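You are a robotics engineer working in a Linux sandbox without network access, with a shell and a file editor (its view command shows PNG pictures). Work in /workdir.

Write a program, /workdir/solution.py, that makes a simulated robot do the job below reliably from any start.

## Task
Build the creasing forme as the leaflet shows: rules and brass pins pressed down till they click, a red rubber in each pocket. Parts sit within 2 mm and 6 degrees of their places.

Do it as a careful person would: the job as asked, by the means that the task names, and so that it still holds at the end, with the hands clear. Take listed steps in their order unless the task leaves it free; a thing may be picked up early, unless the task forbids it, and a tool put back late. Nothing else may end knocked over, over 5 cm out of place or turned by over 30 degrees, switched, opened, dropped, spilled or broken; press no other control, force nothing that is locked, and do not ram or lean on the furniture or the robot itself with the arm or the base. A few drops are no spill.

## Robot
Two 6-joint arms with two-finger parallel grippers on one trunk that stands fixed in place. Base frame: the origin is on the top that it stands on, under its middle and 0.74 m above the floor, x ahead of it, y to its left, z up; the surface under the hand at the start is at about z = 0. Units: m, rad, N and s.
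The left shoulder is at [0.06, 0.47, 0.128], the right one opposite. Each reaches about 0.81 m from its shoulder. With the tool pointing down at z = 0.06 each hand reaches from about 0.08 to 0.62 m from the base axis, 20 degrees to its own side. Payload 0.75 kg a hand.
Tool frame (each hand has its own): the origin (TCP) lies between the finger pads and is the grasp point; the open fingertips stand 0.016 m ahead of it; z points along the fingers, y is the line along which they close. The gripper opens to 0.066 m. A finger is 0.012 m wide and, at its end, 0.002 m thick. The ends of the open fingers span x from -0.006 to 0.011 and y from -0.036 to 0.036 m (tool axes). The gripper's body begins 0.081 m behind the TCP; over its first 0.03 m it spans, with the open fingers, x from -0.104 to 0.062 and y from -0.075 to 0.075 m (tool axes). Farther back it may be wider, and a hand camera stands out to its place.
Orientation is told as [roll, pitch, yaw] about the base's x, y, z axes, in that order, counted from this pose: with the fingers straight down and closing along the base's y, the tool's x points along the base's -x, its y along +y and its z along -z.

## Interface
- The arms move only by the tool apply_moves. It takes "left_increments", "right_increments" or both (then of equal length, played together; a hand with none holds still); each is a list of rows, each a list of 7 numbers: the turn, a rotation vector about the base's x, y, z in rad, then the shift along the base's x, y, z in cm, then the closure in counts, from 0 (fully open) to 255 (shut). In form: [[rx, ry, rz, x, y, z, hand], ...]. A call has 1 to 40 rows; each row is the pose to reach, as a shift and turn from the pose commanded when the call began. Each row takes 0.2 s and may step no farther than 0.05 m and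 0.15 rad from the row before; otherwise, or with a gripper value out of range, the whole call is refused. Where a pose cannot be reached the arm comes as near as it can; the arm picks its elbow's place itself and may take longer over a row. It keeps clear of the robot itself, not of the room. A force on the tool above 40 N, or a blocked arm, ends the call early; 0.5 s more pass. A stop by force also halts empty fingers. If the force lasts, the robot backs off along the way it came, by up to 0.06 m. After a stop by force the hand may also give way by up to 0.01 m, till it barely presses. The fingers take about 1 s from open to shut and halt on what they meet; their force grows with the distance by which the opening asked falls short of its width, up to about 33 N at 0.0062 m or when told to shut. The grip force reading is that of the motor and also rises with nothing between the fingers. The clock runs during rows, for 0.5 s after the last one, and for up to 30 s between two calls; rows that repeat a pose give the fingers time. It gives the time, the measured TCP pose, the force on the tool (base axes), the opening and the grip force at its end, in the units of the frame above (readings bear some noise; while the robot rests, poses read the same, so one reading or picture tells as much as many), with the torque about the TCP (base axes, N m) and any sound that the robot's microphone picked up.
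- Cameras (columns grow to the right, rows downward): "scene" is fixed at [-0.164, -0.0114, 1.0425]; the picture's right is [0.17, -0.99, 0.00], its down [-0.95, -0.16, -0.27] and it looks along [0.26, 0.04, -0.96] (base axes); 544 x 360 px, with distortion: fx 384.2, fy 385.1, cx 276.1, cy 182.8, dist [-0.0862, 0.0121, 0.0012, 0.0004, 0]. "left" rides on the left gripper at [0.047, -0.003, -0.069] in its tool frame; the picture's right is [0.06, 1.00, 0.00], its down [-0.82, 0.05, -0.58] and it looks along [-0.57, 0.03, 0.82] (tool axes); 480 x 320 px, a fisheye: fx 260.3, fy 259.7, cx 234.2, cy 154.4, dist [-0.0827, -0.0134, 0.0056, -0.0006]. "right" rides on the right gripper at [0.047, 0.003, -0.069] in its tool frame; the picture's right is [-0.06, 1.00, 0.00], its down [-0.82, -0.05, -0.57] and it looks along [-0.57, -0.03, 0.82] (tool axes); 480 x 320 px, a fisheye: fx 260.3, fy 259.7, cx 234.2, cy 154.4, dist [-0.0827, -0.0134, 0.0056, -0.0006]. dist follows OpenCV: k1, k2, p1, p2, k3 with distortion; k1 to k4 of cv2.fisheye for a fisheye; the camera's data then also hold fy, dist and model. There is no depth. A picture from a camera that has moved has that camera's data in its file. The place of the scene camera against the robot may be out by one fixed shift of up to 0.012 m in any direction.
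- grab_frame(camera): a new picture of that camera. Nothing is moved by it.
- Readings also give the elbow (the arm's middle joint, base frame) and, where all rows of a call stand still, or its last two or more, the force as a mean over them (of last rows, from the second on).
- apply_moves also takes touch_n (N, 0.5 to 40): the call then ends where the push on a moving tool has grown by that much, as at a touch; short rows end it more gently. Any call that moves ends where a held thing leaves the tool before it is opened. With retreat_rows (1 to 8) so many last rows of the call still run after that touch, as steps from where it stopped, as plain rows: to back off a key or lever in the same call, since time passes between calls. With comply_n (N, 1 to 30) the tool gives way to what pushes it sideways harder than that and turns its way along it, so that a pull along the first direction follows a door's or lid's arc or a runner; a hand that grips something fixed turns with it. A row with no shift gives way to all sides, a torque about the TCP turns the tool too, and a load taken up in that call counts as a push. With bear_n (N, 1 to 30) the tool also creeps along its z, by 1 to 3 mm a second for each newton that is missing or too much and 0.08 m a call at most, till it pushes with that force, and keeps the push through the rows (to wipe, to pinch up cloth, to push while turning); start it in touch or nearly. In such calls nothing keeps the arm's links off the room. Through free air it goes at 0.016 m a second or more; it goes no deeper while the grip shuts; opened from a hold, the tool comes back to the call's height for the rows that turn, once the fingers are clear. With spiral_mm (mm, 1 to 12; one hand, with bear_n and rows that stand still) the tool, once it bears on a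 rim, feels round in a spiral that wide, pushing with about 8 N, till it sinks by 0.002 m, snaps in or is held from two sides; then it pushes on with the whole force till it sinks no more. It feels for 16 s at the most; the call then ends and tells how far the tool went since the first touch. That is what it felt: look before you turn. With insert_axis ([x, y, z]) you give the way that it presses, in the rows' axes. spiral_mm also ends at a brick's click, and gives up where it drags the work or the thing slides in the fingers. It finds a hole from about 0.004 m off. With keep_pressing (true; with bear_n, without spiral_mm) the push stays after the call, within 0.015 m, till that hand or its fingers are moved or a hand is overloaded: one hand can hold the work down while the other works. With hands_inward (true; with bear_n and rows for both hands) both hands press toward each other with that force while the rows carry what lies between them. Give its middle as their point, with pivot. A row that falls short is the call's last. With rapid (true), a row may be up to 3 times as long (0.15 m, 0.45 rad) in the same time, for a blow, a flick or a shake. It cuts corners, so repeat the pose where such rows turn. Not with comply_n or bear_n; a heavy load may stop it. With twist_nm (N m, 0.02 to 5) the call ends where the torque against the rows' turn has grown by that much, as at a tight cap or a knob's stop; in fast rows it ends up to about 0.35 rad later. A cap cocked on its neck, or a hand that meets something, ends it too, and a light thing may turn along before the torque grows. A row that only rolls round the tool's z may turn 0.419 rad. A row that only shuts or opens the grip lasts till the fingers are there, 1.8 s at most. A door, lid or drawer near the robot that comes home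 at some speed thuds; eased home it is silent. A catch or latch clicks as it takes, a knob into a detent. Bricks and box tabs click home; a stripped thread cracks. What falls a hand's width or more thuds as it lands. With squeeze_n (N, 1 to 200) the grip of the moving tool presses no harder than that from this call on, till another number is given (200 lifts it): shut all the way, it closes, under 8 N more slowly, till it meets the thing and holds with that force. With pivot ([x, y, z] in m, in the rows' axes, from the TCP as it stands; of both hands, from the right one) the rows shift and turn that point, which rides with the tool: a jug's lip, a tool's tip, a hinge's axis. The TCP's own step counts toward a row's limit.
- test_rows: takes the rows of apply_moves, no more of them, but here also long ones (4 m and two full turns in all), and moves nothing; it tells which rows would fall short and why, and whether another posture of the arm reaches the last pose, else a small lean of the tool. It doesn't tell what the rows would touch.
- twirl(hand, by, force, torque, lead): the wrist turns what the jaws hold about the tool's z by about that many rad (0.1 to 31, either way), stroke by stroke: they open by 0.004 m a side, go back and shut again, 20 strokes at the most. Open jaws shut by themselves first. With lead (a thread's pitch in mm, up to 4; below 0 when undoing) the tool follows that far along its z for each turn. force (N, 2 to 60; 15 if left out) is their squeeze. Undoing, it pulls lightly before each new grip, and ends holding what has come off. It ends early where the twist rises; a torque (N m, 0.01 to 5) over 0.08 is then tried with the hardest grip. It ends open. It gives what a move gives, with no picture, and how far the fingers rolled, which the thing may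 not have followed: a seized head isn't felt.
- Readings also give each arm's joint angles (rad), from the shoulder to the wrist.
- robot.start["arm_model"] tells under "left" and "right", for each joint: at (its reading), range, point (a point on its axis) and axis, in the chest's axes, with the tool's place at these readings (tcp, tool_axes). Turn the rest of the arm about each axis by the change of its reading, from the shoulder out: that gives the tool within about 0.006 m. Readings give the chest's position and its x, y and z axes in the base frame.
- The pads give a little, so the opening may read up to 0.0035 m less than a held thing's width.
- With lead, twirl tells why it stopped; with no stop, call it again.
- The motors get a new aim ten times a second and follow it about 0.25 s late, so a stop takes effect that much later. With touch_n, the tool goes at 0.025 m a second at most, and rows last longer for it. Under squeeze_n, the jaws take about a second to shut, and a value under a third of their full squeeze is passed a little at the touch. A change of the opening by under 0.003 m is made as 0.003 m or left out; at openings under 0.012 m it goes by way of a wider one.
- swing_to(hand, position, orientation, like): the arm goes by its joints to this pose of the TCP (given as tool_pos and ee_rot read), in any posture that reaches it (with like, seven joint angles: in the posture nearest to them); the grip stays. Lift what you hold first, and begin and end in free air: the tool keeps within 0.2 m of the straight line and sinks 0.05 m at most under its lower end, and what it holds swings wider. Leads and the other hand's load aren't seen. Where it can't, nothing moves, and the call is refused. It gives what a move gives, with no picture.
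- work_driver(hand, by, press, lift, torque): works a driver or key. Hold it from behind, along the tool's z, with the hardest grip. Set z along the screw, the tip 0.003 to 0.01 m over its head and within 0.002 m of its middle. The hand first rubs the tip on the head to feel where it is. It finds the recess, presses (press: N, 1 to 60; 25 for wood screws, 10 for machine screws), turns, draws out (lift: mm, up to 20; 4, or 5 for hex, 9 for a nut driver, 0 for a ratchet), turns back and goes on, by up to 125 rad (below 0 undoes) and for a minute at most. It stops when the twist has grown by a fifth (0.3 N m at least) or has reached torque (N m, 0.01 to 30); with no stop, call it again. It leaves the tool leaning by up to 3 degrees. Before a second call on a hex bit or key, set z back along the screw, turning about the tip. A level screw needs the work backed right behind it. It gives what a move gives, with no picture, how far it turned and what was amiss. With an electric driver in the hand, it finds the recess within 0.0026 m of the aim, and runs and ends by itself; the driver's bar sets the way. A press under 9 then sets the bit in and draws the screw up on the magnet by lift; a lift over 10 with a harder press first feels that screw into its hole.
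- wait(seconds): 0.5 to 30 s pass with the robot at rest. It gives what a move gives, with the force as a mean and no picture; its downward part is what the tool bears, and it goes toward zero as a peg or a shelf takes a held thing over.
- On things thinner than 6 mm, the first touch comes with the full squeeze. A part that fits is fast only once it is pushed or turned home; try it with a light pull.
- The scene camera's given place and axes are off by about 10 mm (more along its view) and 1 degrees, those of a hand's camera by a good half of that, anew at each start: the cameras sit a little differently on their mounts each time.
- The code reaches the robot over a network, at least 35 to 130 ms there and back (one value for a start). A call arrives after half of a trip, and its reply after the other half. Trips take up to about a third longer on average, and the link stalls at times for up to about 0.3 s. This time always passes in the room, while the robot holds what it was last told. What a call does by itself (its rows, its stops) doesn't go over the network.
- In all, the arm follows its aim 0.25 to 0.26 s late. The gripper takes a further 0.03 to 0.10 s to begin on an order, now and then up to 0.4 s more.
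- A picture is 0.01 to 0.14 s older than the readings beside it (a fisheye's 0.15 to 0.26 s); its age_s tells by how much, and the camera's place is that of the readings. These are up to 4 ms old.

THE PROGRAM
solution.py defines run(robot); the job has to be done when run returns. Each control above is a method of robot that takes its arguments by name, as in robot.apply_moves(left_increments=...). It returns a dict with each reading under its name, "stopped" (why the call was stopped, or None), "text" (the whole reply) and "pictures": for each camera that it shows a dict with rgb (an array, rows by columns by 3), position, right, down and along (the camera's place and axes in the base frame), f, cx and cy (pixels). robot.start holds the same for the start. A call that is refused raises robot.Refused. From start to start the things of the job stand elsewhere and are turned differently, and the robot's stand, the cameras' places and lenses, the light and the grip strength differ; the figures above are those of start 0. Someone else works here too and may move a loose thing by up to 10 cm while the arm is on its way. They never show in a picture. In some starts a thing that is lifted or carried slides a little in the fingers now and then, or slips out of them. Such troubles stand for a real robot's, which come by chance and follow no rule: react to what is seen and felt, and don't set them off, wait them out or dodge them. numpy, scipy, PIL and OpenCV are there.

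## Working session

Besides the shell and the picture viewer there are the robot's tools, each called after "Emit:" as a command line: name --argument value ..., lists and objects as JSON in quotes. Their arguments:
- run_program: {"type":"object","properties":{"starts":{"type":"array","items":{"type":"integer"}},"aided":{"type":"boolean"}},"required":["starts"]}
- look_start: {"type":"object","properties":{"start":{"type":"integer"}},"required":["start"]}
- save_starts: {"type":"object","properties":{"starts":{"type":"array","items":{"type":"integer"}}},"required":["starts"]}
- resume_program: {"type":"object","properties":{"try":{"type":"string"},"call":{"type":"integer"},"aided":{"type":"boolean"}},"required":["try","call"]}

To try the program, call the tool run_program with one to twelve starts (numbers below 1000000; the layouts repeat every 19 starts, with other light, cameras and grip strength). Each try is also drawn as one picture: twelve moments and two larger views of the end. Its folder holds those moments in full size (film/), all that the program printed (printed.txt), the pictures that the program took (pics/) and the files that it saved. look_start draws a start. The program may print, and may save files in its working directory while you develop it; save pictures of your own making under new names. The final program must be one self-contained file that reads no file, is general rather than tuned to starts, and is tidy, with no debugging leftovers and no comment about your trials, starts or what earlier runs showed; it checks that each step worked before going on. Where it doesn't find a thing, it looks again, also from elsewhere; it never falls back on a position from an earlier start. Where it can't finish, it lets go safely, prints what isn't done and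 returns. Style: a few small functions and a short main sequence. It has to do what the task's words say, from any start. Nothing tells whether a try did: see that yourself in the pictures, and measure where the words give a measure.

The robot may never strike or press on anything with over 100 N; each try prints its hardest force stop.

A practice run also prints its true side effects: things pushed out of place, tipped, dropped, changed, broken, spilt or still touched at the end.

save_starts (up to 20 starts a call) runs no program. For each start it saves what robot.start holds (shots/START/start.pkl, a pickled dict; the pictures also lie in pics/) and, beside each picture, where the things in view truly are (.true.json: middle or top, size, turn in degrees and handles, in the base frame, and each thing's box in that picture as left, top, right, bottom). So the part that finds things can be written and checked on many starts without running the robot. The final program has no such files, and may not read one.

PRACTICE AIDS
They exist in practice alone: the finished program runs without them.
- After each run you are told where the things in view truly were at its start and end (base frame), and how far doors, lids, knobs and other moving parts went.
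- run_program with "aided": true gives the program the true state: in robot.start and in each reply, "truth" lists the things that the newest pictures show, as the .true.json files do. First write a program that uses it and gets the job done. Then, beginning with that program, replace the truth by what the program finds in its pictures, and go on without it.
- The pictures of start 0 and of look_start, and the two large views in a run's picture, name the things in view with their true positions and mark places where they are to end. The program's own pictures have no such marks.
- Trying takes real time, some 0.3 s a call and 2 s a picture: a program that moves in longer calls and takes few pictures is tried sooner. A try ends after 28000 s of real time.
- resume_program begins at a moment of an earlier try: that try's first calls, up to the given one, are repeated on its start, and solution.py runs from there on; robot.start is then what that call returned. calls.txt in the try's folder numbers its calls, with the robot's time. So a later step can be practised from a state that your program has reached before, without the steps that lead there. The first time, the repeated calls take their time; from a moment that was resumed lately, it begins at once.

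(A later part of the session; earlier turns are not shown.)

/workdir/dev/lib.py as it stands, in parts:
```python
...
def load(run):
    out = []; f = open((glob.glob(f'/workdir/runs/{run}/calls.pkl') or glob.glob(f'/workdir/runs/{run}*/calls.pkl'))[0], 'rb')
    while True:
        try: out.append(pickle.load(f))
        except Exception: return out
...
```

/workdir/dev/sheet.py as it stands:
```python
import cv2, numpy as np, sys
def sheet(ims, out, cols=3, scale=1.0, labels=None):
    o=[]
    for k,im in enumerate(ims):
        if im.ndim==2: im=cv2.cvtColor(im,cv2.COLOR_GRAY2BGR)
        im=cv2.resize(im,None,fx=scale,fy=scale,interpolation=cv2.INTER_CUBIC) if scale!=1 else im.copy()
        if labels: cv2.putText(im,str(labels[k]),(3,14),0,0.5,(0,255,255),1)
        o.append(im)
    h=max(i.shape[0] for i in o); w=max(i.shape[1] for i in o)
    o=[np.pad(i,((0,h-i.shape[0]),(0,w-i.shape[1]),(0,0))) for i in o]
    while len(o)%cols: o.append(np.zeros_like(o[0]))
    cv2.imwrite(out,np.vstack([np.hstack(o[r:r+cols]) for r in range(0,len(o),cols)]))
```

```bash
cd /workdir && cat src/50_work.py src/60_main.py; cat dev/harness.py dev/mk.sh dev/o.sh dev/state.py
```

```text
# ---------------------------------------------------------------- choosing arm and grip

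HOVER = 45 * MM
Move = namedtuple('Move', 'cost arm grip source seat turn target target_turn')


def tips_at(depth, lean, yaw=0.0):
    """The tool's pose in a part's frame, its lowest fingertip corner that far below the part's top."""
    return at(z=5.5 * MM * abs(np.sin(lean)) - depth, yaw=yaw) @ pose((0, -lean, 0)) @ DOWN @ at(z=-FINGERTIP)


def strain(arm, forme, T):
    """How awkward it is to work at a tool pose: near the end of the reach, near the robot or the leaflet, or tried in vain."""
    joints = arm.solve(at(z=HOVER) @ T)
    if joints is None or joints[2] < STRETCHED or arm.solve(T, joints) is None:
        return np.inf
    hand = apply(inv(forme.place_for(arm)) @ T, HAND)
    leaflet = max(0, (hand[:, 1] - 0.5 * hand[:, 2] - 0.13 - np.maximum(abs(hand[:, 0]) - 0.2, 0)).max())
    failures = sum((abs(gap(T, other)) < doubt_of(7, 15)).all() for other in arm.failed_at)
    return (8 * max(0, 1.05 - joints[2]) + (joints[5] / 2.4) ** 6 + 2 * joints[3] ** 2
            + leaflet / (10 * MM) + arm.crowding(T) / (4 * MM) + 3 * failures)


def best_turn(arm, forme, board, seat, grip):
    """The cost and the turn of the easiest way round to hold a part in its seat."""
    top = board.place_for(arm) @ seat.top
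    turns = arm.heading(top[:3, 3]) - yaw_of(top) + np.array([0, -40, 40, -80, 80]) * DEG if seat.kind is PIN else (0, np.pi)
    return min((strain(arm, forme, top @ at(yaw=turn) @ grip) + 0.01 * k, turn) for k, turn in enumerate(turns))


def best_move(arms, forme, source, seats, target):
    """The easiest way for one arm to bring a part from one of these seats to a seat of the forme."""
    best = Move(np.inf, *[None] * 7)
    for lean in (0, 10, -10, 20, -20, 28, -28, 35, -35):
        for arm, across in product(arms, (0, 90) if target.kind is RUBBER else (0,)):
            grip, extra = tips_at(target.kind.grip_depth, lean * DEG, across * DEG), abs(lean) / 10 + across / 60
            cost, target_turn = best_turn(arm, forme, forme, target, grip) if extra < best.cost else (np.inf, 0)
            for seat in seats if cost + extra < best.cost else ():
                more, turn = best_turn(arm, forme, source, seat, grip)
                if cost + extra + more < best.cost:
                    best = Move(cost + extra + more, arm, grip, source, seat, turn, target, target_turn)
    return best


def plan(arms, forme, source, kind):
    """The moves for the hardest empty seat: one, or two by way of another empty seat."""
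    seats = [seat for seat in source.seats if seat.kind is kind and seat.full]
    direct = {target: best_move(arms, forme, source, seats, target) for target in forme.empty(kind)}
    target = max(direct, key=lambda target: direct[target].cost)
    routes = [[direct[target]]]
    if direct[target].cost > 6:
        routes += [[first, best_move(arms, forme, forme, [stop], target)] for stop, first in direct.items() if stop is not target]
    route = min(routes, key=lambda route: sum(move.cost + 1 for move in route))
    if any(move.arm is None for move in route):
        raise Trouble(f'a {kind.name} cannot be brought to its place')
    return route


# ---------------------------------------------------------------- handling a part

def width_in(grip, kind):
    return abs(grip[:3, 1]) @ kind.size


def approach(arm, board, where, heights):
    """Steps down to a tool pose given in the board's frame, correcting by sight, till it is there."""
    for count, height in enumerate(heights + heights[-1:] * 2, 1):
        arm.go(board.pose[arm] @ at(z=height * MM) @ where)
        sight(arm, board)
        miss = gap(at(z=height * MM) @ where, inv(board.pose[arm]) @ arm.tool)
        if count >= len(heights) and np.linalg.norm(miss[3:] * [1, 1, 0.7]) < 1.4 * MM:
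            break
    return miss


def holds(arm):
    width = width_in(inv(arm.held), arm.load)
    return max(width - 5 * MM, 0.6 * MM) < arm.opening < width + 1.5 * MM


def pick(arm, board, seat, turn, grip):
    top, kind = seat.top @ at(yaw=turn), seat.kind
    arm.open_to(width_in(grip, kind) + (7 if board.fixed else 14) * MM)
    arm.travel(board.place_for(arm) @ at(z=HOVER) @ top @ grip)
    sight(arm, board, wide=True)
    miss = approach(arm, board, top @ grip, (20, 7, 0))
    off = gap(inv(grip), inv(arm.tool) @ board.pose[arm] @ top)
    arm.open_to(0)
    arm.play([], squeeze_n=20 if kind is RUBBER else 200)
    arm.load, arm.held = kind, moved(inv(grip), off * [0, 1, 0, 1, 0, 1])
    say('  pick', kind.name, show(miss), 'opening', arm.opening)
    if not holds(arm):
        raise Trouble(f'the {kind.name} was not gripped')
    seat.full = False
    arm.rise(HOVER + 10 * MM)


def check_hold(arm, pic, tamped):
    """Finds from a picture how the part has slid in the fingers: up or down, or if it was just tamped, sideways."""
    kind, guess = arm.load, inv(arm.camera) @ arm.held
    if not holds(arm):
        raise Trouble(f'the {kind.name} is no longer held')
    spread = np.maximum((1 - abs(arm.held[1, :3])) * ((2, 2, 0) if tamped else (1, 1, 3) if kind in RULES else (0, 0, 3)), 0.02)
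    if kind in RULES:
        half = kind.size[0] / 2
        ends = np.vstack([edge([s * half, -0.8 * MM, 0], [s * half, 0.8 * MM, 0], [s, 0, 0], 0.2 * MM, 0) for s in (1, -1)])
        fit = fit_pose(pic, pic.warmth, guess, ends, doubt_of(0.01, spread), (10, 4, 2), guess)
    else:
        fit = fit_outline(pic, kind, guess, doubt_of((0.01, 8 if kind is PIN else 0.01, 0.01), spread), (10, 5, 3, 2), at(z=-5 * MM))
    note(what='hold', fit=fit, camera=arm.camera, held=arm.held, load=kind.name)
    say('  hold', fit.hits.sum(), show(gap(at(), inv(guess) @ fit.pose)), truth_near(arm))
    arm.held = arm.camera @ fit.pose


def foot_of(arm, mouth):
    """The pose of the held part's underside, seen from a seat's mouth."""
    return inv(mouth) @ arm.tool @ arm.held @ at(z=-arm.load.size[2])


def tool_for(arm, foot):
    return foot @ at(z=arm.load.size[2]) @ inv(arm.held)


def tamp(arm, forme, beside):
    """Presses the held part flat on the board, which levels it in the fingers and shows how deep it sits in them."""
    approach(arm, forme, tool_for(arm, beside), (9,))
    spot, force = forme.pose[arm] @ beside, 7 if arm.load is SHORT else 4.5
    targets = [tool_for(arm, spot @ at(z=height * MM)) for height in (5, 2, 0, -1, -2)]
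    arm.follow(targets, [[0, 0, -force * k / 4] for k in range(5)], spot[:3, 3])
    sight(arm, forme)
    foot = gap(at(), foot_of(arm, forme.pose[arm] @ beside))
    say('  tamp', show(foot), truth_near(arm))
    height, swing = arm.load.size[2], abs(arm.held[1, :3])
    arm.held = arm.held @ at(z=-height) @ pose(-foot[:3] * swing, (0, 0, -foot[5])) @ at(z=height)
    arm.rise(22 * MM)


# A part goes in corner first: the corner is swept against the seat's side and then its end, and the part is set upright.
#                                shift (mm)        share of tilt  push (N)
#                                along across up   roll  pitch    along across up
RULE_ENTRY = np.split(np.array([[-3.0, -1.5, 2.0, 1.00, 1.00, 0.0, 0.0, 0.0],
                                [-3.0, -1.5, 0.0, 1.00, 1.00, 0.0, 0.0, 0.0],
                                [-3.0, -1.3, -1.3, 1.00, 1.00, 0.0, 0.0, -0.4],
                                [-3.0, -0.6, -1.8, 1.00, 1.00, 0.0, 0.3, -0.8],
                                [-3.0, 0.2, -2.0, 1.00, 1.00, 0.0, 0.7, -1.0],
                                [-3.0, 0.8, -2.0, 1.00, 1.00, 0.0, 1.0, -1.0],
                                [-3.0, 1.0, -2.2, 0.75, 1.00, 0.0, 1.1, -1.0],
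                                [-3.0, 1.0, -2.4, 0.50, 1.00, 0.0, 1.1, -1.0],
                                [-3.0, 1.0, -2.7, 0.30, 1.00, 0.0, 1.0, -1.0],
                                [-3.0, 0.7, -3.0, 0.15, 1.00, 0.0, 0.7, -0.8],
                                [-3.0, 0.3, -3.3, 0.00, 1.00, 0.0, 0.3, -0.6],
                                [-1.5, 0.0, -3.5, 0.00, 1.00, 0.3, 0.0, -0.3],
                                [0.0, 0.0, -3.5, 0.00, 1.00, 0.8, 0.0, -0.3],
                                [1.2, 0.0, -3.5, 0.00, 1.00, 1.2, 0.0, -0.3],
                                [1.4, 0.0, -3.5, 0.00, 0.70, 1.3, 0.0, -0.3],
                                [1.4, 0.0, -3.7, 0.00, 0.45, 1.3, 0.0, -0.5],
                                [1.2, 0.0, -4.0, 0.00, 0.20, 1.2, 0.0, -0.8],
                                [0.5, 0.0, -5.0, 0.00, 0.00, 0.5, 0.0, -1.2]]), (6, 11, 14))
BLOCK_ENTRY = [np.array([[-2.0, -2.0, 2.0, 1.00, 1.00, 0.0, 0.0, 0.0],
                         [-2.0, -2.0, 0.0, 1.00, 1.00, 0.0, 0.0, 0.0],
                         [-1.8, -1.8, -1.4, 1.00, 1.00, 0.0, 0.0, -0.2],
                         [-1.2, -1.2, -2.2, 1.00, 1.00, 0.0, 0.0, -0.4],
                         [-0.3, -0.3, -2.6, 1.00, 1.00, 0.2, 0.2, -0.6],
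                         [0.7, 0.7, -2.8, 1.00, 1.00, 0.4, 0.4, -0.7],
                         [0.7, 0.7, -2.8, 0.75, 0.75, 0.4, 0.4, -0.8],
                         [0.7, 0.7, -2.8, 0.50, 0.50, 0.4, 0.4, -0.9],
                         [0.5, 0.5, -2.8, 0.25, 0.25, 0.3, 0.3, -1.1],
                         [0.2, 0.2, -3.0, 0.00, 0.00, 0.1, 0.1, -1.5]])]
TILT = {LONG: (12, 5), MEDIUM: (12, 7), SHORT: (12, 10), RUBBER: (14, 8), PIN: (15, 0)}


def tilted(arm, mouth, way, step):
    """The tool pose for a step of an entry. The columns of way point along, across and up, toward the leading corner."""
    corner = way @ (arm.load.size * [0.5, 0.5, 0])
    roll, pitch = np.cross([0, 0, 1], way.T[1::-1]) * (TILT[arm.load] * step[3:5] * DEG)[:, None]
    return tool_for(arm, mouth @ pose(pitch, corner + way @ step[:3] * MM) @ pose(roll) @ at(*-corner))


def ways_in(arm, frame):
    """The ways within reach to lead the held part into the mouth at this pose, those toward the shoulder first."""
    if arm.load is PIN:
        ways = [at(yaw=arm.heading(frame[:3, 3]) - yaw_of(frame))[:3, :3] * [0, side, 1] for side in (1, -1)]
    else:
        inward = np.where((arm.shoulder - frame[:3, 3]) @ frame[:3, :2] > 0, 1, -1)
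        ways = [np.diag([*inward * signs, 1]) for signs in ((1, 1), (1, -1), (-1, 1), (-1, -1))]
    found = []
    for way in ways:
        T = tilted(arm, frame, way, RULE_ENTRY[0][0])
        joints = arm.solve(at(z=12 * MM) @ T, arm.want)
        if joints is not None and joints[2] > min(0.8, arm.want[2] - 0.1):
            found.append((arm.crowding(T) // (6 * MM), len(found), way))
    if not found:
        raise Trouble(f'the {arm.load.name} cannot be tilted at its seat')
    return [way for _, _, way in sorted(found)]


def enter(arm, forme, mouth, attempt):
    """Leads the held part into the mouth of its seat; at every other attempt, by another corner."""
    ways, stages = ways_in(arm, forme.pose[arm] @ mouth), RULE_ENTRY if arm.load in RULES else BLOCK_ENTRY
    way = ways[attempt % 2 * (attempt // 2 + 1) % len(ways)]
    corner = way @ (arm.load.size * [0.5, 0.5, 0])
    miss = approach(arm, forme, tilted(arm, mouth, way, stages[0][0]), (12, 6, 1.5))
    say('  enter', attempt, len(ways), np.diag(way)[:2], 'q2 %.2f' % arm.joints[2], 'miss', show(miss)[3:])
    for stage in stages:
        frame = forme.pose[arm] @ mouth
        targets = [tilted(arm, frame, way, step) for step in stage]
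        arm.follow(targets, stage[:, 5:] @ (frame[:3, :3] @ way).T, apply(frame, corner))
        sight(arm, forme)
        beyond = (apply(foot_of(arm, forme.pose[arm] @ mouth), corner) - corner) @ way
        say('    stage', beyond * 1000, truth_near(arm))
        if (beyond[:2] > 3.5 * MM).any():
            raise Trouble('the corner slid over the seat')


def push(arm, forme, mouth, home):
    """Pushes the held part down its seat in small steps, no harder than needed; tells whether it is well down."""
    kind, force, before = arm.load, 1.5, -np.inf
    depth = kind.size[2] - kind.proud
    while True:
        frame = forme.pose[arm] @ mouth
        sunk = -foot_of(arm, frame)[2, 3]
        down = sunk > 0.72 * depth
        force = 1.5 * force + 1 if sunk - before < 0.7 * MM else max(force, 5.5 * (down and kind is not RUBBER))
        limit = 4 if kind is RUBBER or sunk < 1.2 * MM else 18 if down else 12 if kind is PIN else 6
        say('      push %.1f' % force, show(gap(at(), foot_of(arm, frame))), arm.reply[arm.side + '_ft_force'], arm.heard, truth_near(arm))
        if arm.clicked or force > limit or down and not home:
            break
        target, before = tool_for(arm, frame @ at(z=-min(sunk + max(1.5 * MM, sunk / 2), depth + 0.5 * MM))), sunk
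        arm.want = arm.turned = arm.joints
        arm.follow([target], [[0, 0, -force]], frame[:3, 3])
        if sunk < 6 * MM and not down:
            sight(arm, forme)
    say('  pushed %.1f sunk %.1f' % (force, sunk * 1000), arm.heard, truth_near(arm))
    arm.follow([arm.tool], rest=0)
    return down or arm.clicked


def let_go(arm):
    arm.open_to(width_in(inv(arm.held), arm.load) + 7 * MM)
    arm.load = arm.held = None
    arm.play([])
    arm.rise(HOVER)


def place(arm, forme, seat, turn, home):
    """Puts the held part in a seat of the forme and, if it is to stay there, presses it down."""
    kind, mouth, arm.heard = seat.kind, seat.pose @ at(yaw=turn), ''
    aside = at(x=22 * MM) if kind is RUBBER else at(y=8 * MM * np.sign(mouth[:3, 3] @ mouth[:3, 1] + 1e-6))
    for attempt in range(10):
        try:
            above = mouth @ (aside if kind in RULES else at()) @ at(z=22 * MM)
            arm.travel(forme.pose[arm] @ tool_for(arm, above @ at(z=13 * MM)))
            check_hold(arm, sight(arm, forme, wide=True), False)
            if kind is not PIN:
                tamp(arm, forme, mouth @ aside)
                arm.go(forme.pose[arm] @ tool_for(arm, above))
                check_hold(arm, sight(arm, forme), True)
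            enter(arm, forme, mouth, attempt)
            if push(arm, forme, mouth, home):
                seat.full = True
                let_go(arm)
                say('  placed', attempt, arm.heard, truth_near(arm, (forme.pose[arm] @ mouth)[:3, 3]))
                return
        except Trouble as trouble:
            say('  failed', trouble)
            if not holds(arm):
                raise
        arm.rise(30 * MM)
    raise Trouble(f'the {kind.name} does not go in')


def press_home(arm, forme, seat):
    """Presses a part down with the shut fingertips, across it if it is a rule, harder and harder till it clicks."""
    options = [(lean / 10 + 2 * np.cos(turn * DEG) ** 2 * (seat.kind in RULES), seat.top @ tips_at(0, lean * DEG, turn * DEG) @ at(x=5 * MM * (lean > 0) * -1))
               for lean in (0, 12, 24, 35) for turn in range(0, 360, 30)]
    where = min(options, key=lambda option: option[0] + strain(arm, forme, forme.pose[arm] @ option[1]))[1]
    arm.open_to(3 * MM)
    arm.travel(forme.pose[arm] @ at(z=35 * MM) @ where)
    sight(arm, forme, wide=True)
    say('  home', show(approach(arm, forme, where, (12, 6))))
    target, top = forme.pose[arm] @ where, apply(forme.pose[arm], seat.top[:3, 3])
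    arm.follow([at(z=height * MM) @ target for height in (3, 1)], rest=0)
    for force in (8, 14, 20, 26):
        if not arm.clicked:
            arm.follow([at(z=0.5 * MM) @ target, target], [[0, 0, -force * share] for share in (0.7, 1)], top)
            say('  press', force, arm.heard, arm.reply[arm.side + '_ft_force'], truth_near(arm))
    arm.follow([target], rest=0)
    arm.rise(HOVER)


# ---------------------------------------------------------------- the job

def find_forme(arms, forme):
    def confirm(arm, rough):
        calibrate(arm, forme, rough)
        calibrate(arm.other, forme, rough)

    search(arms, forme.name, lambda pic: spot_boards(pic, forme.size), confirm)


def find_source(arms, forme, racks, kind):
    """The rack, or the loose rubber, that the next part of this kind comes from."""
    if kind is RUBBER:
        return search(arms, kind.name, spot_rubbers, survey_rubber)
    rack = next(rack for rack in racks if any(seat.kind is kind for seat in rack.seats))

    def confirm(arm, rough):
        if survey(arm, racks, rough) is not rack:
            raise Trouble('that is the other rack')

    if not rack.pose:
        search(arms, rack.name, lambda pic: spot_boards(pic, rack.size, [board for board in [forme] + racks if board.pose]), confirm)
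    return rack


def carry(forme, move, home):
    """Brings a part from one seat to another. After a mishap, the arm is left clear and what was tried is noted."""
    arm, kind = move.arm, move.seat.kind
    start = move.source.place_for(arm) @ move.seat.top @ at(yaw=move.turn) @ move.grip
    try:
        pick(arm, move.source, move.seat, move.turn, move.grip)
    except Trouble:
        arm.failed_at.append(start)
        if arm.load:
            if not move.seat.full:
                lost(arm, kind, move)
            let_go(arm)
        else:
            arm.rise(HOVER)
        if not move.source.fixed:
            move.source.pose.clear()
        raise
    try:
        place(arm, forme, move.target, move.target_turn, home)
    except Trouble:
        lost(arm, kind, move)
        let_go(arm)
        raise


def lost(arm, kind, move):
    z = arm.tool[:3, 3]
    arm.play([], rest=4)
    arm.look()
    say('LOST?', kind.name, arm.opening, z, arm.heard, truth_all(arm, kind))
    if kind is not RUBBER:
        move.target.kind.lost = getattr(kind, 'lost', 0) + 1


def fit_part(arms, forme, racks, kind):
    route = plan(arms, forme, find_source(arms, forme, racks, kind), kind)
    say(kind.name, [(m.arm.side, round(float(m.cost), 1), round(np.degrees(np.arccos(-m.grip[2, 2]))), m.target.pose[:2, 3] * 1000) for m in route], route[0].arm.reply.get('clock'))
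    for move in route:
        carry(forme, move, move is route[-1])
    for _ in range(3):
        if kind is not RUBBER and not move.arm.clicked:
            try:
                press_home(move.arm, forme, move.target)
            except Trouble as trouble:
                say('  press failed', trouble)
                move.arm.rise(HOVER)
            say('  CLICKED' if move.arm.clicked else '  NOT CLICKED')
            if not move.arm.clicked:
                move = best_move(arms, forme, forme, [move.target], move.target)
                carry(forme, move, True)


def run(robot):
    robot = spy(robot)
    if 'STATE' in globals():
        arms, forme, racks = restore(robot)[:3]
    else:
        arms = [Arm(robot, side) for side in ('left', 'right')]
        arms[0].other, arms[1].other = arms[::-1]
        forme, racks = make_boards()
        find_forme(arms, forme)
    for kind in RULES + [RUBBER, PIN]:
        mishaps = 0
        while len(forme.empty(kind)) > getattr(kind, 'lost', 0) and mishaps < 5:
            checkpoint(arms, [forme] + racks)
            try:
                fit_part(arms, forme, racks, kind)
            except Trouble as trouble:
                say('TROUBLE', trouble)
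                mishaps += 1
    for arm in arms:
        arm.park()
    say('END', [seat.kind.name for seat in forme.seats if not seat.full], final_truth(arms))


import pickle as _pk, time as _tm
_OUT = open('out.txt', 'w')
def say(*a):
    with np.printoptions(precision=2, suppress=True, linewidth=220): print(*a, file=_OUT, flush=True)
def show(v): return np.r_[np.degrees(v[:3]), np.array(v[3:]) * 1000]
class Spy:
    def __init__(s, robot):
        s._r = robot; s.start = robot.start; s.Refused = robot.Refused; s.f = open('calls.pkl', 'wb'); s.n = 0
        _pk.dump(('start', {}, robot.start), s.f)
    def __getattr__(s, name):
        def call(**kw):
            r = getattr(s._r, name)(**kw); s.n += 1; _pk.dump((name, kw, r), s.f); s.f.flush(); return r
        return call
def note(**kw):
    kw = {k: (dict(v._asdict()) if hasattr(v, '_asdict') else v) for k, v in kw.items()}
    _pk.dump(('note', kw, None), SPY[0].f); SPY[0].f.flush()
SPY = []
def spy(robot):
    SPY.append(Spy(robot)); return SPY[0]

def checkpoint(arms, boards, **more):
    st = dict(n=SPY[0].n + BASE[0], arms=[{k: v for k, v in a.__dict__.items() if k not in ('robot', 'reply', 'other', 'load')} | dict(load=a.load and a.load.name) for a in arms],
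              boards=[dict(pose={a.side: T for a, T in b.pose.items()}, full=[s.full for s in b.seats]) for b in boards], more=more)
    note(what='checkpoint', state=st); say('checkpoint', st['n'])
BASE = [0]
def restore(robot):
    import base64
    st = _pk.loads(base64.b64decode(STATE)); BASE[0] = st['n']
    arms = []
    for d in st['arms']:
        a = Arm.__new__(Arm); a.failed_at = []; a.turned = d['want']; a.__dict__.update(d); a.robot = robot; a.reply = {}; arms.append(a)
        a.load = {k.name: k for k in RULES + [PIN, RUBBER]}.get(d['load'])
    arms[0].other, arms[1].other = arms[1], arms[0]
    forme, racks = make_boards()
    for b, d in zip([forme] + racks, st['boards']):
        b.pose = {a: d['pose'][a.side] for a in arms if a.side in d['pose']}
        for s, f in zip(b.seats, d['full']): s.full = f
    return arms, forme, racks, st['more']
def truth_near(arm, p=None):
    T = [t for t in arm.reply.get('truth', []) if 'holder' not in t['name']]
    if not T: return ''
    p = arm.tool[:3, 3] - [0, 0, .02] if p is None else p
    t = min(T, key=lambda t: np.linalg.norm(t['centre'] - p))
    if np.linalg.norm(t['centre'] - p) > .03: return '-'
    return '%s %s y%d t%d %s dz%.1f' % (t['name'][:6], t['centre'], t['yaw'], t['tilt'], t['foot_top_z'], 1000 * (arm.tool[2, 3] - t['centre'][2]))
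def brief(arm):
    return ' | '.join(l for l in arm.reply['text'].split('\n') if not l.startswith(('left_', 'right_', 'chest', 'left joints', 'right joints', 'truth', 'clock', 'stops so far', 'head pan')))
def truth_all(arm, kind):
    return [(t['centre'], t['yaw'], t['tilt'], t['foot_top_z']) for t in arm.reply.get('truth', []) if kind.name.split()[0] in t['name'] and 'holder' not in t['name']]
def final_truth(arms):
    T = arms[0].robot.grab_frame(camera='scene').get('truth', [])
    return ' '.join('%s:%d/%d' % (t['name'][:2], t['foot_top_z'][1] * 1000, t['tilt']) for t in T if 'holder' not in t['name'])
#!/bin/bash
cd /workdir; cat src/*.py dev/harness.py "$@" > solution.py; python3 -c "import ast;ast.parse(open('solution.py').read())"
#!/bin/bash
# o.sh RUN [cols]
for d in /workdir/runs/$1*; do echo "== $d"; grep -v '^      ' $d/out.txt | grep -v -e '^checkpoint' -e 'heard: snap$' | cut -c1-${2:-170}; done
"""state.py RUN N -> dev/st.py with the checkpoint at call N"""
import sys, base64; sys.path.insert(0,'/workdir/dev')
from lib import *
for n,k,r in load(sys.argv[1]):
    if n=='note' and k['what']=='checkpoint' and k['state']['n']==int(sys.argv[2]):
        open('/workdir/dev/st.py','w').write('STATE = %r\n'%base64.b64encode(pickle.dumps(k['state']))); print('ok')
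```

```bash
cd /workdir && ls . dev runs | head -150; cat dev/lib.py dev/ent.py dev/e16.py
```

```text
.:
dev
pics
runs
shots
solution.py
src
src_v1
src_v2
src_v3
start0
v

dev:
X0.pkl
an2.py
an3.py
an4.py
an5.py
ba1.py
ba2.py
ba3.py
cam.py
coarse.pkl
coarse.py
e10.py
e11.py
e12.py
e13.py
e14.py
e15.py
e16.py
e17.py
e18.py
e3.py
e4.py
e5.py
e6.py
e7.py
e8.py
e9.py
ent.py
f_T.pkl
fing.py
fitv.py
fr1.py
fr2.py
fr3.py
harness.py
kin.py
lib.py
main1.py
mk.sh
o.sh
seq.py
sheet.py
slip.py
st.py
state.py
strip.py
sw.py
sw2.py
t1.py
t2.py
t3.py
t4.py
t5.py
t6.py
t7.py
t8.py
track.py
xlib.py
xlib2.py
zoom.py

runs:
002_start7
003_start0
004_start0
005_start0
007_start0
008_start0
009_start0
010_start0
011_start0
012_start0
013_start0
014_start0
015_start0
016_start0
017_start0
018_start0
019_start0
020_start0
021_start0
022_start0
023_start0
024_start1
024_start3
024_start8
025_start1
025_start12
025_start15
025_start17
025_start2
025_start3
025_start5
025_start8
026_start0
026_start1
026_start10
026_start11
026_start13
026_start14
026_start3
026_start4
026_start5
026_start6
026_start7
026_start9
027_start0
027_start11
027_start14
027_start5
027_start6
027_start7
028_start0
029_start0
import glob, pickle, sys
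for f in sorted(glob.glob('/workdir/src/*.py')): exec(compile(open(f).read(), f, 'exec'))
from sheet import sheet
np.set_printoptions(precision=2, suppress=True, linewidth=200)
def show(v): return np.r_[np.degrees(v[:3]), np.array(v[3:]) * 1000]
def load(run):
    out = []; f = open((glob.glob(f'/workdir/runs/{run}/calls.pkl') or glob.glob(f'/workdir/runs/{run}*/calls.pkl'))[0], 'rb')
    while True:
        try: out.append(pickle.load(f))
        except Exception: return out
def draw(pic, T, model, ok=None, scale=2, im=None, mask=False):
    if im is None:
        im = pic.rgb[:, :, ::-1].copy()
        if mask: im[pic.free == 0] = im[pic.free == 0] // 2 + np.uint8([60, 0, 0])
        im = cv2.resize(im, None, fx=scale, fy=scale, interpolation=cv2.INTER_CUBIC)
    P = model[:, 0] if model.ndim == 3 else model
    for k, u in enumerate(pic.pixels(apply(T, P))):
        u = (u + .5) * scale - .5
        if abs(u).max() < 3000: cv2.circle(im, (int(u[0] * 16), int(u[1] * 16)), 14, (0, 255, 0) if ok is None or ok[k] else (0, 0, 255), -1, cv2.LINE_AA, 4)
    return im
import sys,glob,re,collections
rows=[]
for f in sorted(glob.glob(f'/workdir/runs/{sys.argv[1]}*/out.txt')):
    st=f.split('start')[1].split('/')[0]; cur=None; kind=None
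    for l in open(f):
        m=re.match(r"(long rule|medium rule|short rule|rubber|brass pin) \[\('(\w+)', ([\d.]+), (\d+), array\(\[(.*?)\]\)\)(.*)\]",l)
        if m: kind=m[1]; plan=l; info=(m[2][0],m[4],re.sub(r'\s+','',m[5]),'relay' if m[6] else '')
        if l.startswith('  tamp'): tamp=l
        if l.startswith('  enter'):
            cur=dict(st=st,kind=kind,info=info,att=int(l.split()[1]),l=l.strip(),stages=[],res='?'); rows.append(cur)
        if l.startswith('    stage'): cur['stages'].append(re.sub(r'\s+',' ',l.split(']')[0].split('[')[1]).strip()+' t'+(re.search(r' t(\d+) ',l) or [0,'?'])[1])
        if l.startswith('  failed') and cur and cur['res']=='?': cur['res']='slid%d'%len(cur['stages']) if 'slid' in l else 'other'
        if l.startswith('  pushed') and cur: cur['res']='nopush'
        if l.startswith('  placed') and cur: cur['res']='OK'
C=collections.defaultdict(collections.Counter)
for r in rows: C[r['kind'],'first' if r['att']==0 else 'even' if r['att']%2==0 else 'odd'][r['res']]+=1
for k in sorted(C): print(k,dict(C[k]))
if len(sys.argv)>2:
    for r in rows:
        if re.search(sys.argv[2],f"{r['kind']} a{r['att']} {r['res']} s{r['st']} "): print(r['st'],r['kind'][:3],*r['info'],r['res'],re.sub(r'\s+',' ',r['l'][6:]),'|',' | '.join(r['stages']))
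def table(F, H):
    return [np.array(s, float) for s in (
 [(-3, -1.7, 0.5, 1, 1, 0, 0, 0)],
 [(-3, -1.7, -0.8, 1, 1, 0, 0, -F / 2)],
 [(-3, -1.0, -1.0, 1, 1, 0, H / 3, -F)],
 [(-3, -0.3, -1.1, 1, 1, 0, H * 2 / 3, -F)],
 [(-3, 0.3, -1.3, 1, 1, 0, H, -F)],
 [(-3, 0.5, -1.8, 1, 1, 0, H, -F)],
 [(-3, .5, -2.0, .8, 1, 0, H / 2, -F), (-3, .4, -2.3, .6, 1, 0, H / 2, -F)],
 [(-3, .3, -2.6, .4, 1, 0, H / 3, -F), (-3, .2, -2.9, .2, 1, 0, H / 4, -F / 2), (-3, 0, -3.2, 0, 1, 0, 0, -F / 3)],
 [(-1.5, 0, -3.5, 0, 1, .3, 0, -.3), (0, 0, -3.5, 0, 1, .8, 0, -.3), (1.2, 0, -3.5, 0, 1, 1.2, 0, -.3)],
 [(1.4, 0, -3.5, 0, .7, 1.3, 0, -.3), (1.4, 0, -3.7, 0, .45, 1.3, 0, -.5), (1.2, 0, -4.0, 0, .2, 1.2, 0, -.8), (0.5, 0, -5.0, 0, 0, .5, 0, -1.2)])]
def trial(arm, forme, mouth, name, roll, F, H):
    kind = arm.load; TILT[kind] = (roll, TILT[kind][1])
    way = ways_in(arm, forme.pose[arm] @ mouth)[0]; corner = way @ (kind.size * [.5, .5, 0])
    rad = unit(((forme.pose[arm] @ mouth)[:3, 3] - arm.shoulder) * [1, 1, 0]) @ (forme.pose[arm] @ mouth)[:3, :2]
    miss = approach(arm, forme, tilted(arm, mouth, way, np.array([-3, -1.7, 2, 1, 1])), (12, 6, 1))
    out = []; q2 = arm.joints[2]
    where = lambda: (apply(foot_of(arm, forme.pose[arm] @ mouth), corner) - corner) @ way * 1000
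    out.append('%.1f,%.1f,%.1f' % tuple(where()))
    for k, stage in enumerate(table(F, H)):
        frame = forme.pose[arm] @ mouth
        arm.follow([tilted(arm, frame, way, s) for s in stage], stage[:, 5:] @ (frame[:3, :3] @ way).T, apply(frame, corner), steady=k < 6)
        if k in (1, 5, 7, 9): sight(arm, forme)
        c = where(); t = truth_near(arm).split(' t')
        out.append(('%.1f,%.1f' % tuple(c[1:]) if k not in (5, 7, 8, 9) else '%.1f,%.1f,%.1f' % tuple(c)) + (' t' + t[1].split()[0] if k in (5, 7, 9) and len(t) > 1 else ''))
        if c[1] > 3.5 or c[0] > 4: break
    ok = len(out) == 11 and c[2] < -2.5 and abs(c[0]) < 1.8
    say('T', 'OK' if ok else 'XX', kind.name[0], name, 'rad%.1f' % abs(rad[1]), 'q%.1f' % q2, 'l%d' % np.degrees(np.arccos(-arm.held[2, 2])), '|'.join(out))
VARIANTS = dict(a=(12, 1.0, 0.8), b=(12, 2.0, 1.4), c=(8, 1.2, 0.8))
def run(robot):
    robot = spy(robot)
    arms = [Arm(robot, side) for side in ('left', 'right')]
    arms[0].other, arms[1].other = arms[::-1]
    forme, racks = make_boards()
    find_forme(arms, forme)
    for kind in RULES:
        m = plan(arms, forme, find_source(arms, forme, racks, kind), kind)[0]; arm = m.arm
        pick(arm, m.source, m.seat, m.turn, m.grip)
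        options = sorted([(*best_turn(arm, forme, forme, s, m.grip), i) for i, s in enumerate(forme.seats) if s.kind is kind and s is not m.target])
        for seat, turn in [(forme.seats[options[0][2]], options[0][1]), (m.target, m.target_turn)]:
            mouth = seat.pose @ at(yaw=turn)
            aside = at(y=8 * MM * np.sign(mouth[:3, 3] @ mouth[:3, 1] + 1e-6)); above = mouth @ aside @ at(z=22 * MM)
            for name, v in VARIANTS.items():
                try:
                    arm.travel(forme.pose[arm] @ tool_for(arm, above @ at(z=13 * MM)))
                    check_hold(arm, sight(arm, forme, wide=True), False)
                    tamp(arm, forme, mouth @ aside)
                    arm.go(forme.pose[arm] @ tool_for(arm, above))
                    check_hold(arm, sight(arm, forme), True)
                    trial(arm, forme, mouth, name, *v)
                except Trouble as trouble:
                    say('T !!', kind.name[0], name, trouble)
                    if not holds(arm): return
                arm.rise(28 * MM)
        TILT[kind] = (12, TILT[kind][1])
        place(arm, forme, seat, turn, True)
```

View /workdir/start0/pics/000_scene.png

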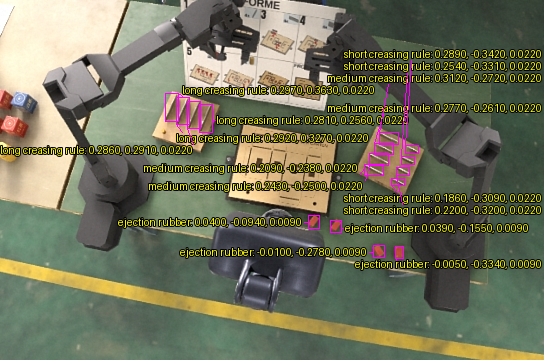

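```bash
cd /workdir && grep -h -c "  home" runs/026*/out.txt | tr '\n' ' '; grep -h "CLICKED" runs/026*/out.txt | sort | uniq -c; grep -h "  press " runs/026*/out.txt | awk '{print $2, ($3 ~ /snap/)}' | sort | uniq -c; grep -h "  pushed" runs/026*/out.txt | awk '{print $2, ($5 ~ /snap/)}' | sort -n | uniq -c | tr '\n' ';'
python3 - <<'E'
import json,glob,numpy as np
for s in range(19):
    f=glob.glob(f'/workdir/shots/{s}/pics/*scene*.true.json')
    if not f: print(s,'none'); continue
    seen={}
    for g in glob.glob(f'/workdir/shots/{s}/pics/*.true.json'):
        d=json.load(open(g))
        things=d if isinstance(d,list) else d.get('things',d)
        for t in things:
            if 'rubber' in t['name']: seen[tuple(np.round(t.get('centre',t.get('middle')),3))]=t
    out=[]
    for c,t in seen.items():
        sh=min(([0.06,0.47],[0.06,-0.47]),key=lambda p:np.hypot(c[0]-p[0],c[1]-p[1]))
        out.append((round(float(np.hypot(c[0]-sh[0],c[1]-sh[1])),3), int((t['yaw']-np.degrees(np.arctan2(c[1]-sh[1],c[0]-sh[0]))+90)%180-90)))
    print(s,sorted(out))
E
```

```text
1 1 5 4 1 1 0 1 2 2 5 0      19   CLICKED
      4   NOT CLICKED
      4 14 0
      1 14 1
      5 8 0
     18 8 1
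      4 failed 0
      2 1.5 1;      4 5.5 0;     82 5.5 1;     88 5.9 0;      8 5.9 1;      1 9.2 0;     16 9.2 1;     22 9.8 0;     15 9.8 1;     12 14.9 1;     12 15.7 0;     32 23.3 0;      4 23.3 1;      1 24.6 0;0 [(0.151, -19), (0.204, 18), (0.316, -28), (0.377, -31)]
1 [(0.141, 23), (0.206, 7), (0.248, 40), (0.356, 22)]
2 [(0.196, 36), (0.275, -3), (0.321, 40), (0.352, 13)]
3 [(0.125, 57), (0.237, -44), (0.302, -18), (0.426, -23)]
4 [(0.185, -20), (0.215, -4), (0.279, -3), (0.347, 21)]
5 [(0.491, -65), (0.562, -51), (0.573, -33), (0.591, -19)]
6 [(0.213, -4), (0.234, 40), (0.268, 44), (0.314, -16)]
7 [(0.156, -32), (0.204, 1), (0.229, 9), (0.263, -23)]
8 [(0.182, -32), (0.221, -47), (0.23, -8)]
9 [(0.117, -19), (0.189, 28), (0.205, -41), (0.266, 34)]
10 [(0.218, 6), (0.297, -25)]
11 [(0.203, 64), (0.216, 36), (0.255, -15), (0.269, 38)]
12 [(0.298, -49), (0.366, -11), (0.383, 19), (0.469, -75)]
13 [(0.331, -7), (0.358, -67), (0.367, -23), (0.459, -61)]
14 [(0.339, -72), (0.351, -15), (0.386, -70), (0.47, -40)]
15 [(0.178, 15), (0.317, 50)]
16 [(0.185, -12), (0.222, -22), (0.243, -3), (0.38, -1)]
17 [(0.139, -8), (0.151, -9), (0.253, -15), (0.294, -10)]
18 [(0.163, 29), (0.205, 9), (0.209, 18), (0.366, 5)]
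```

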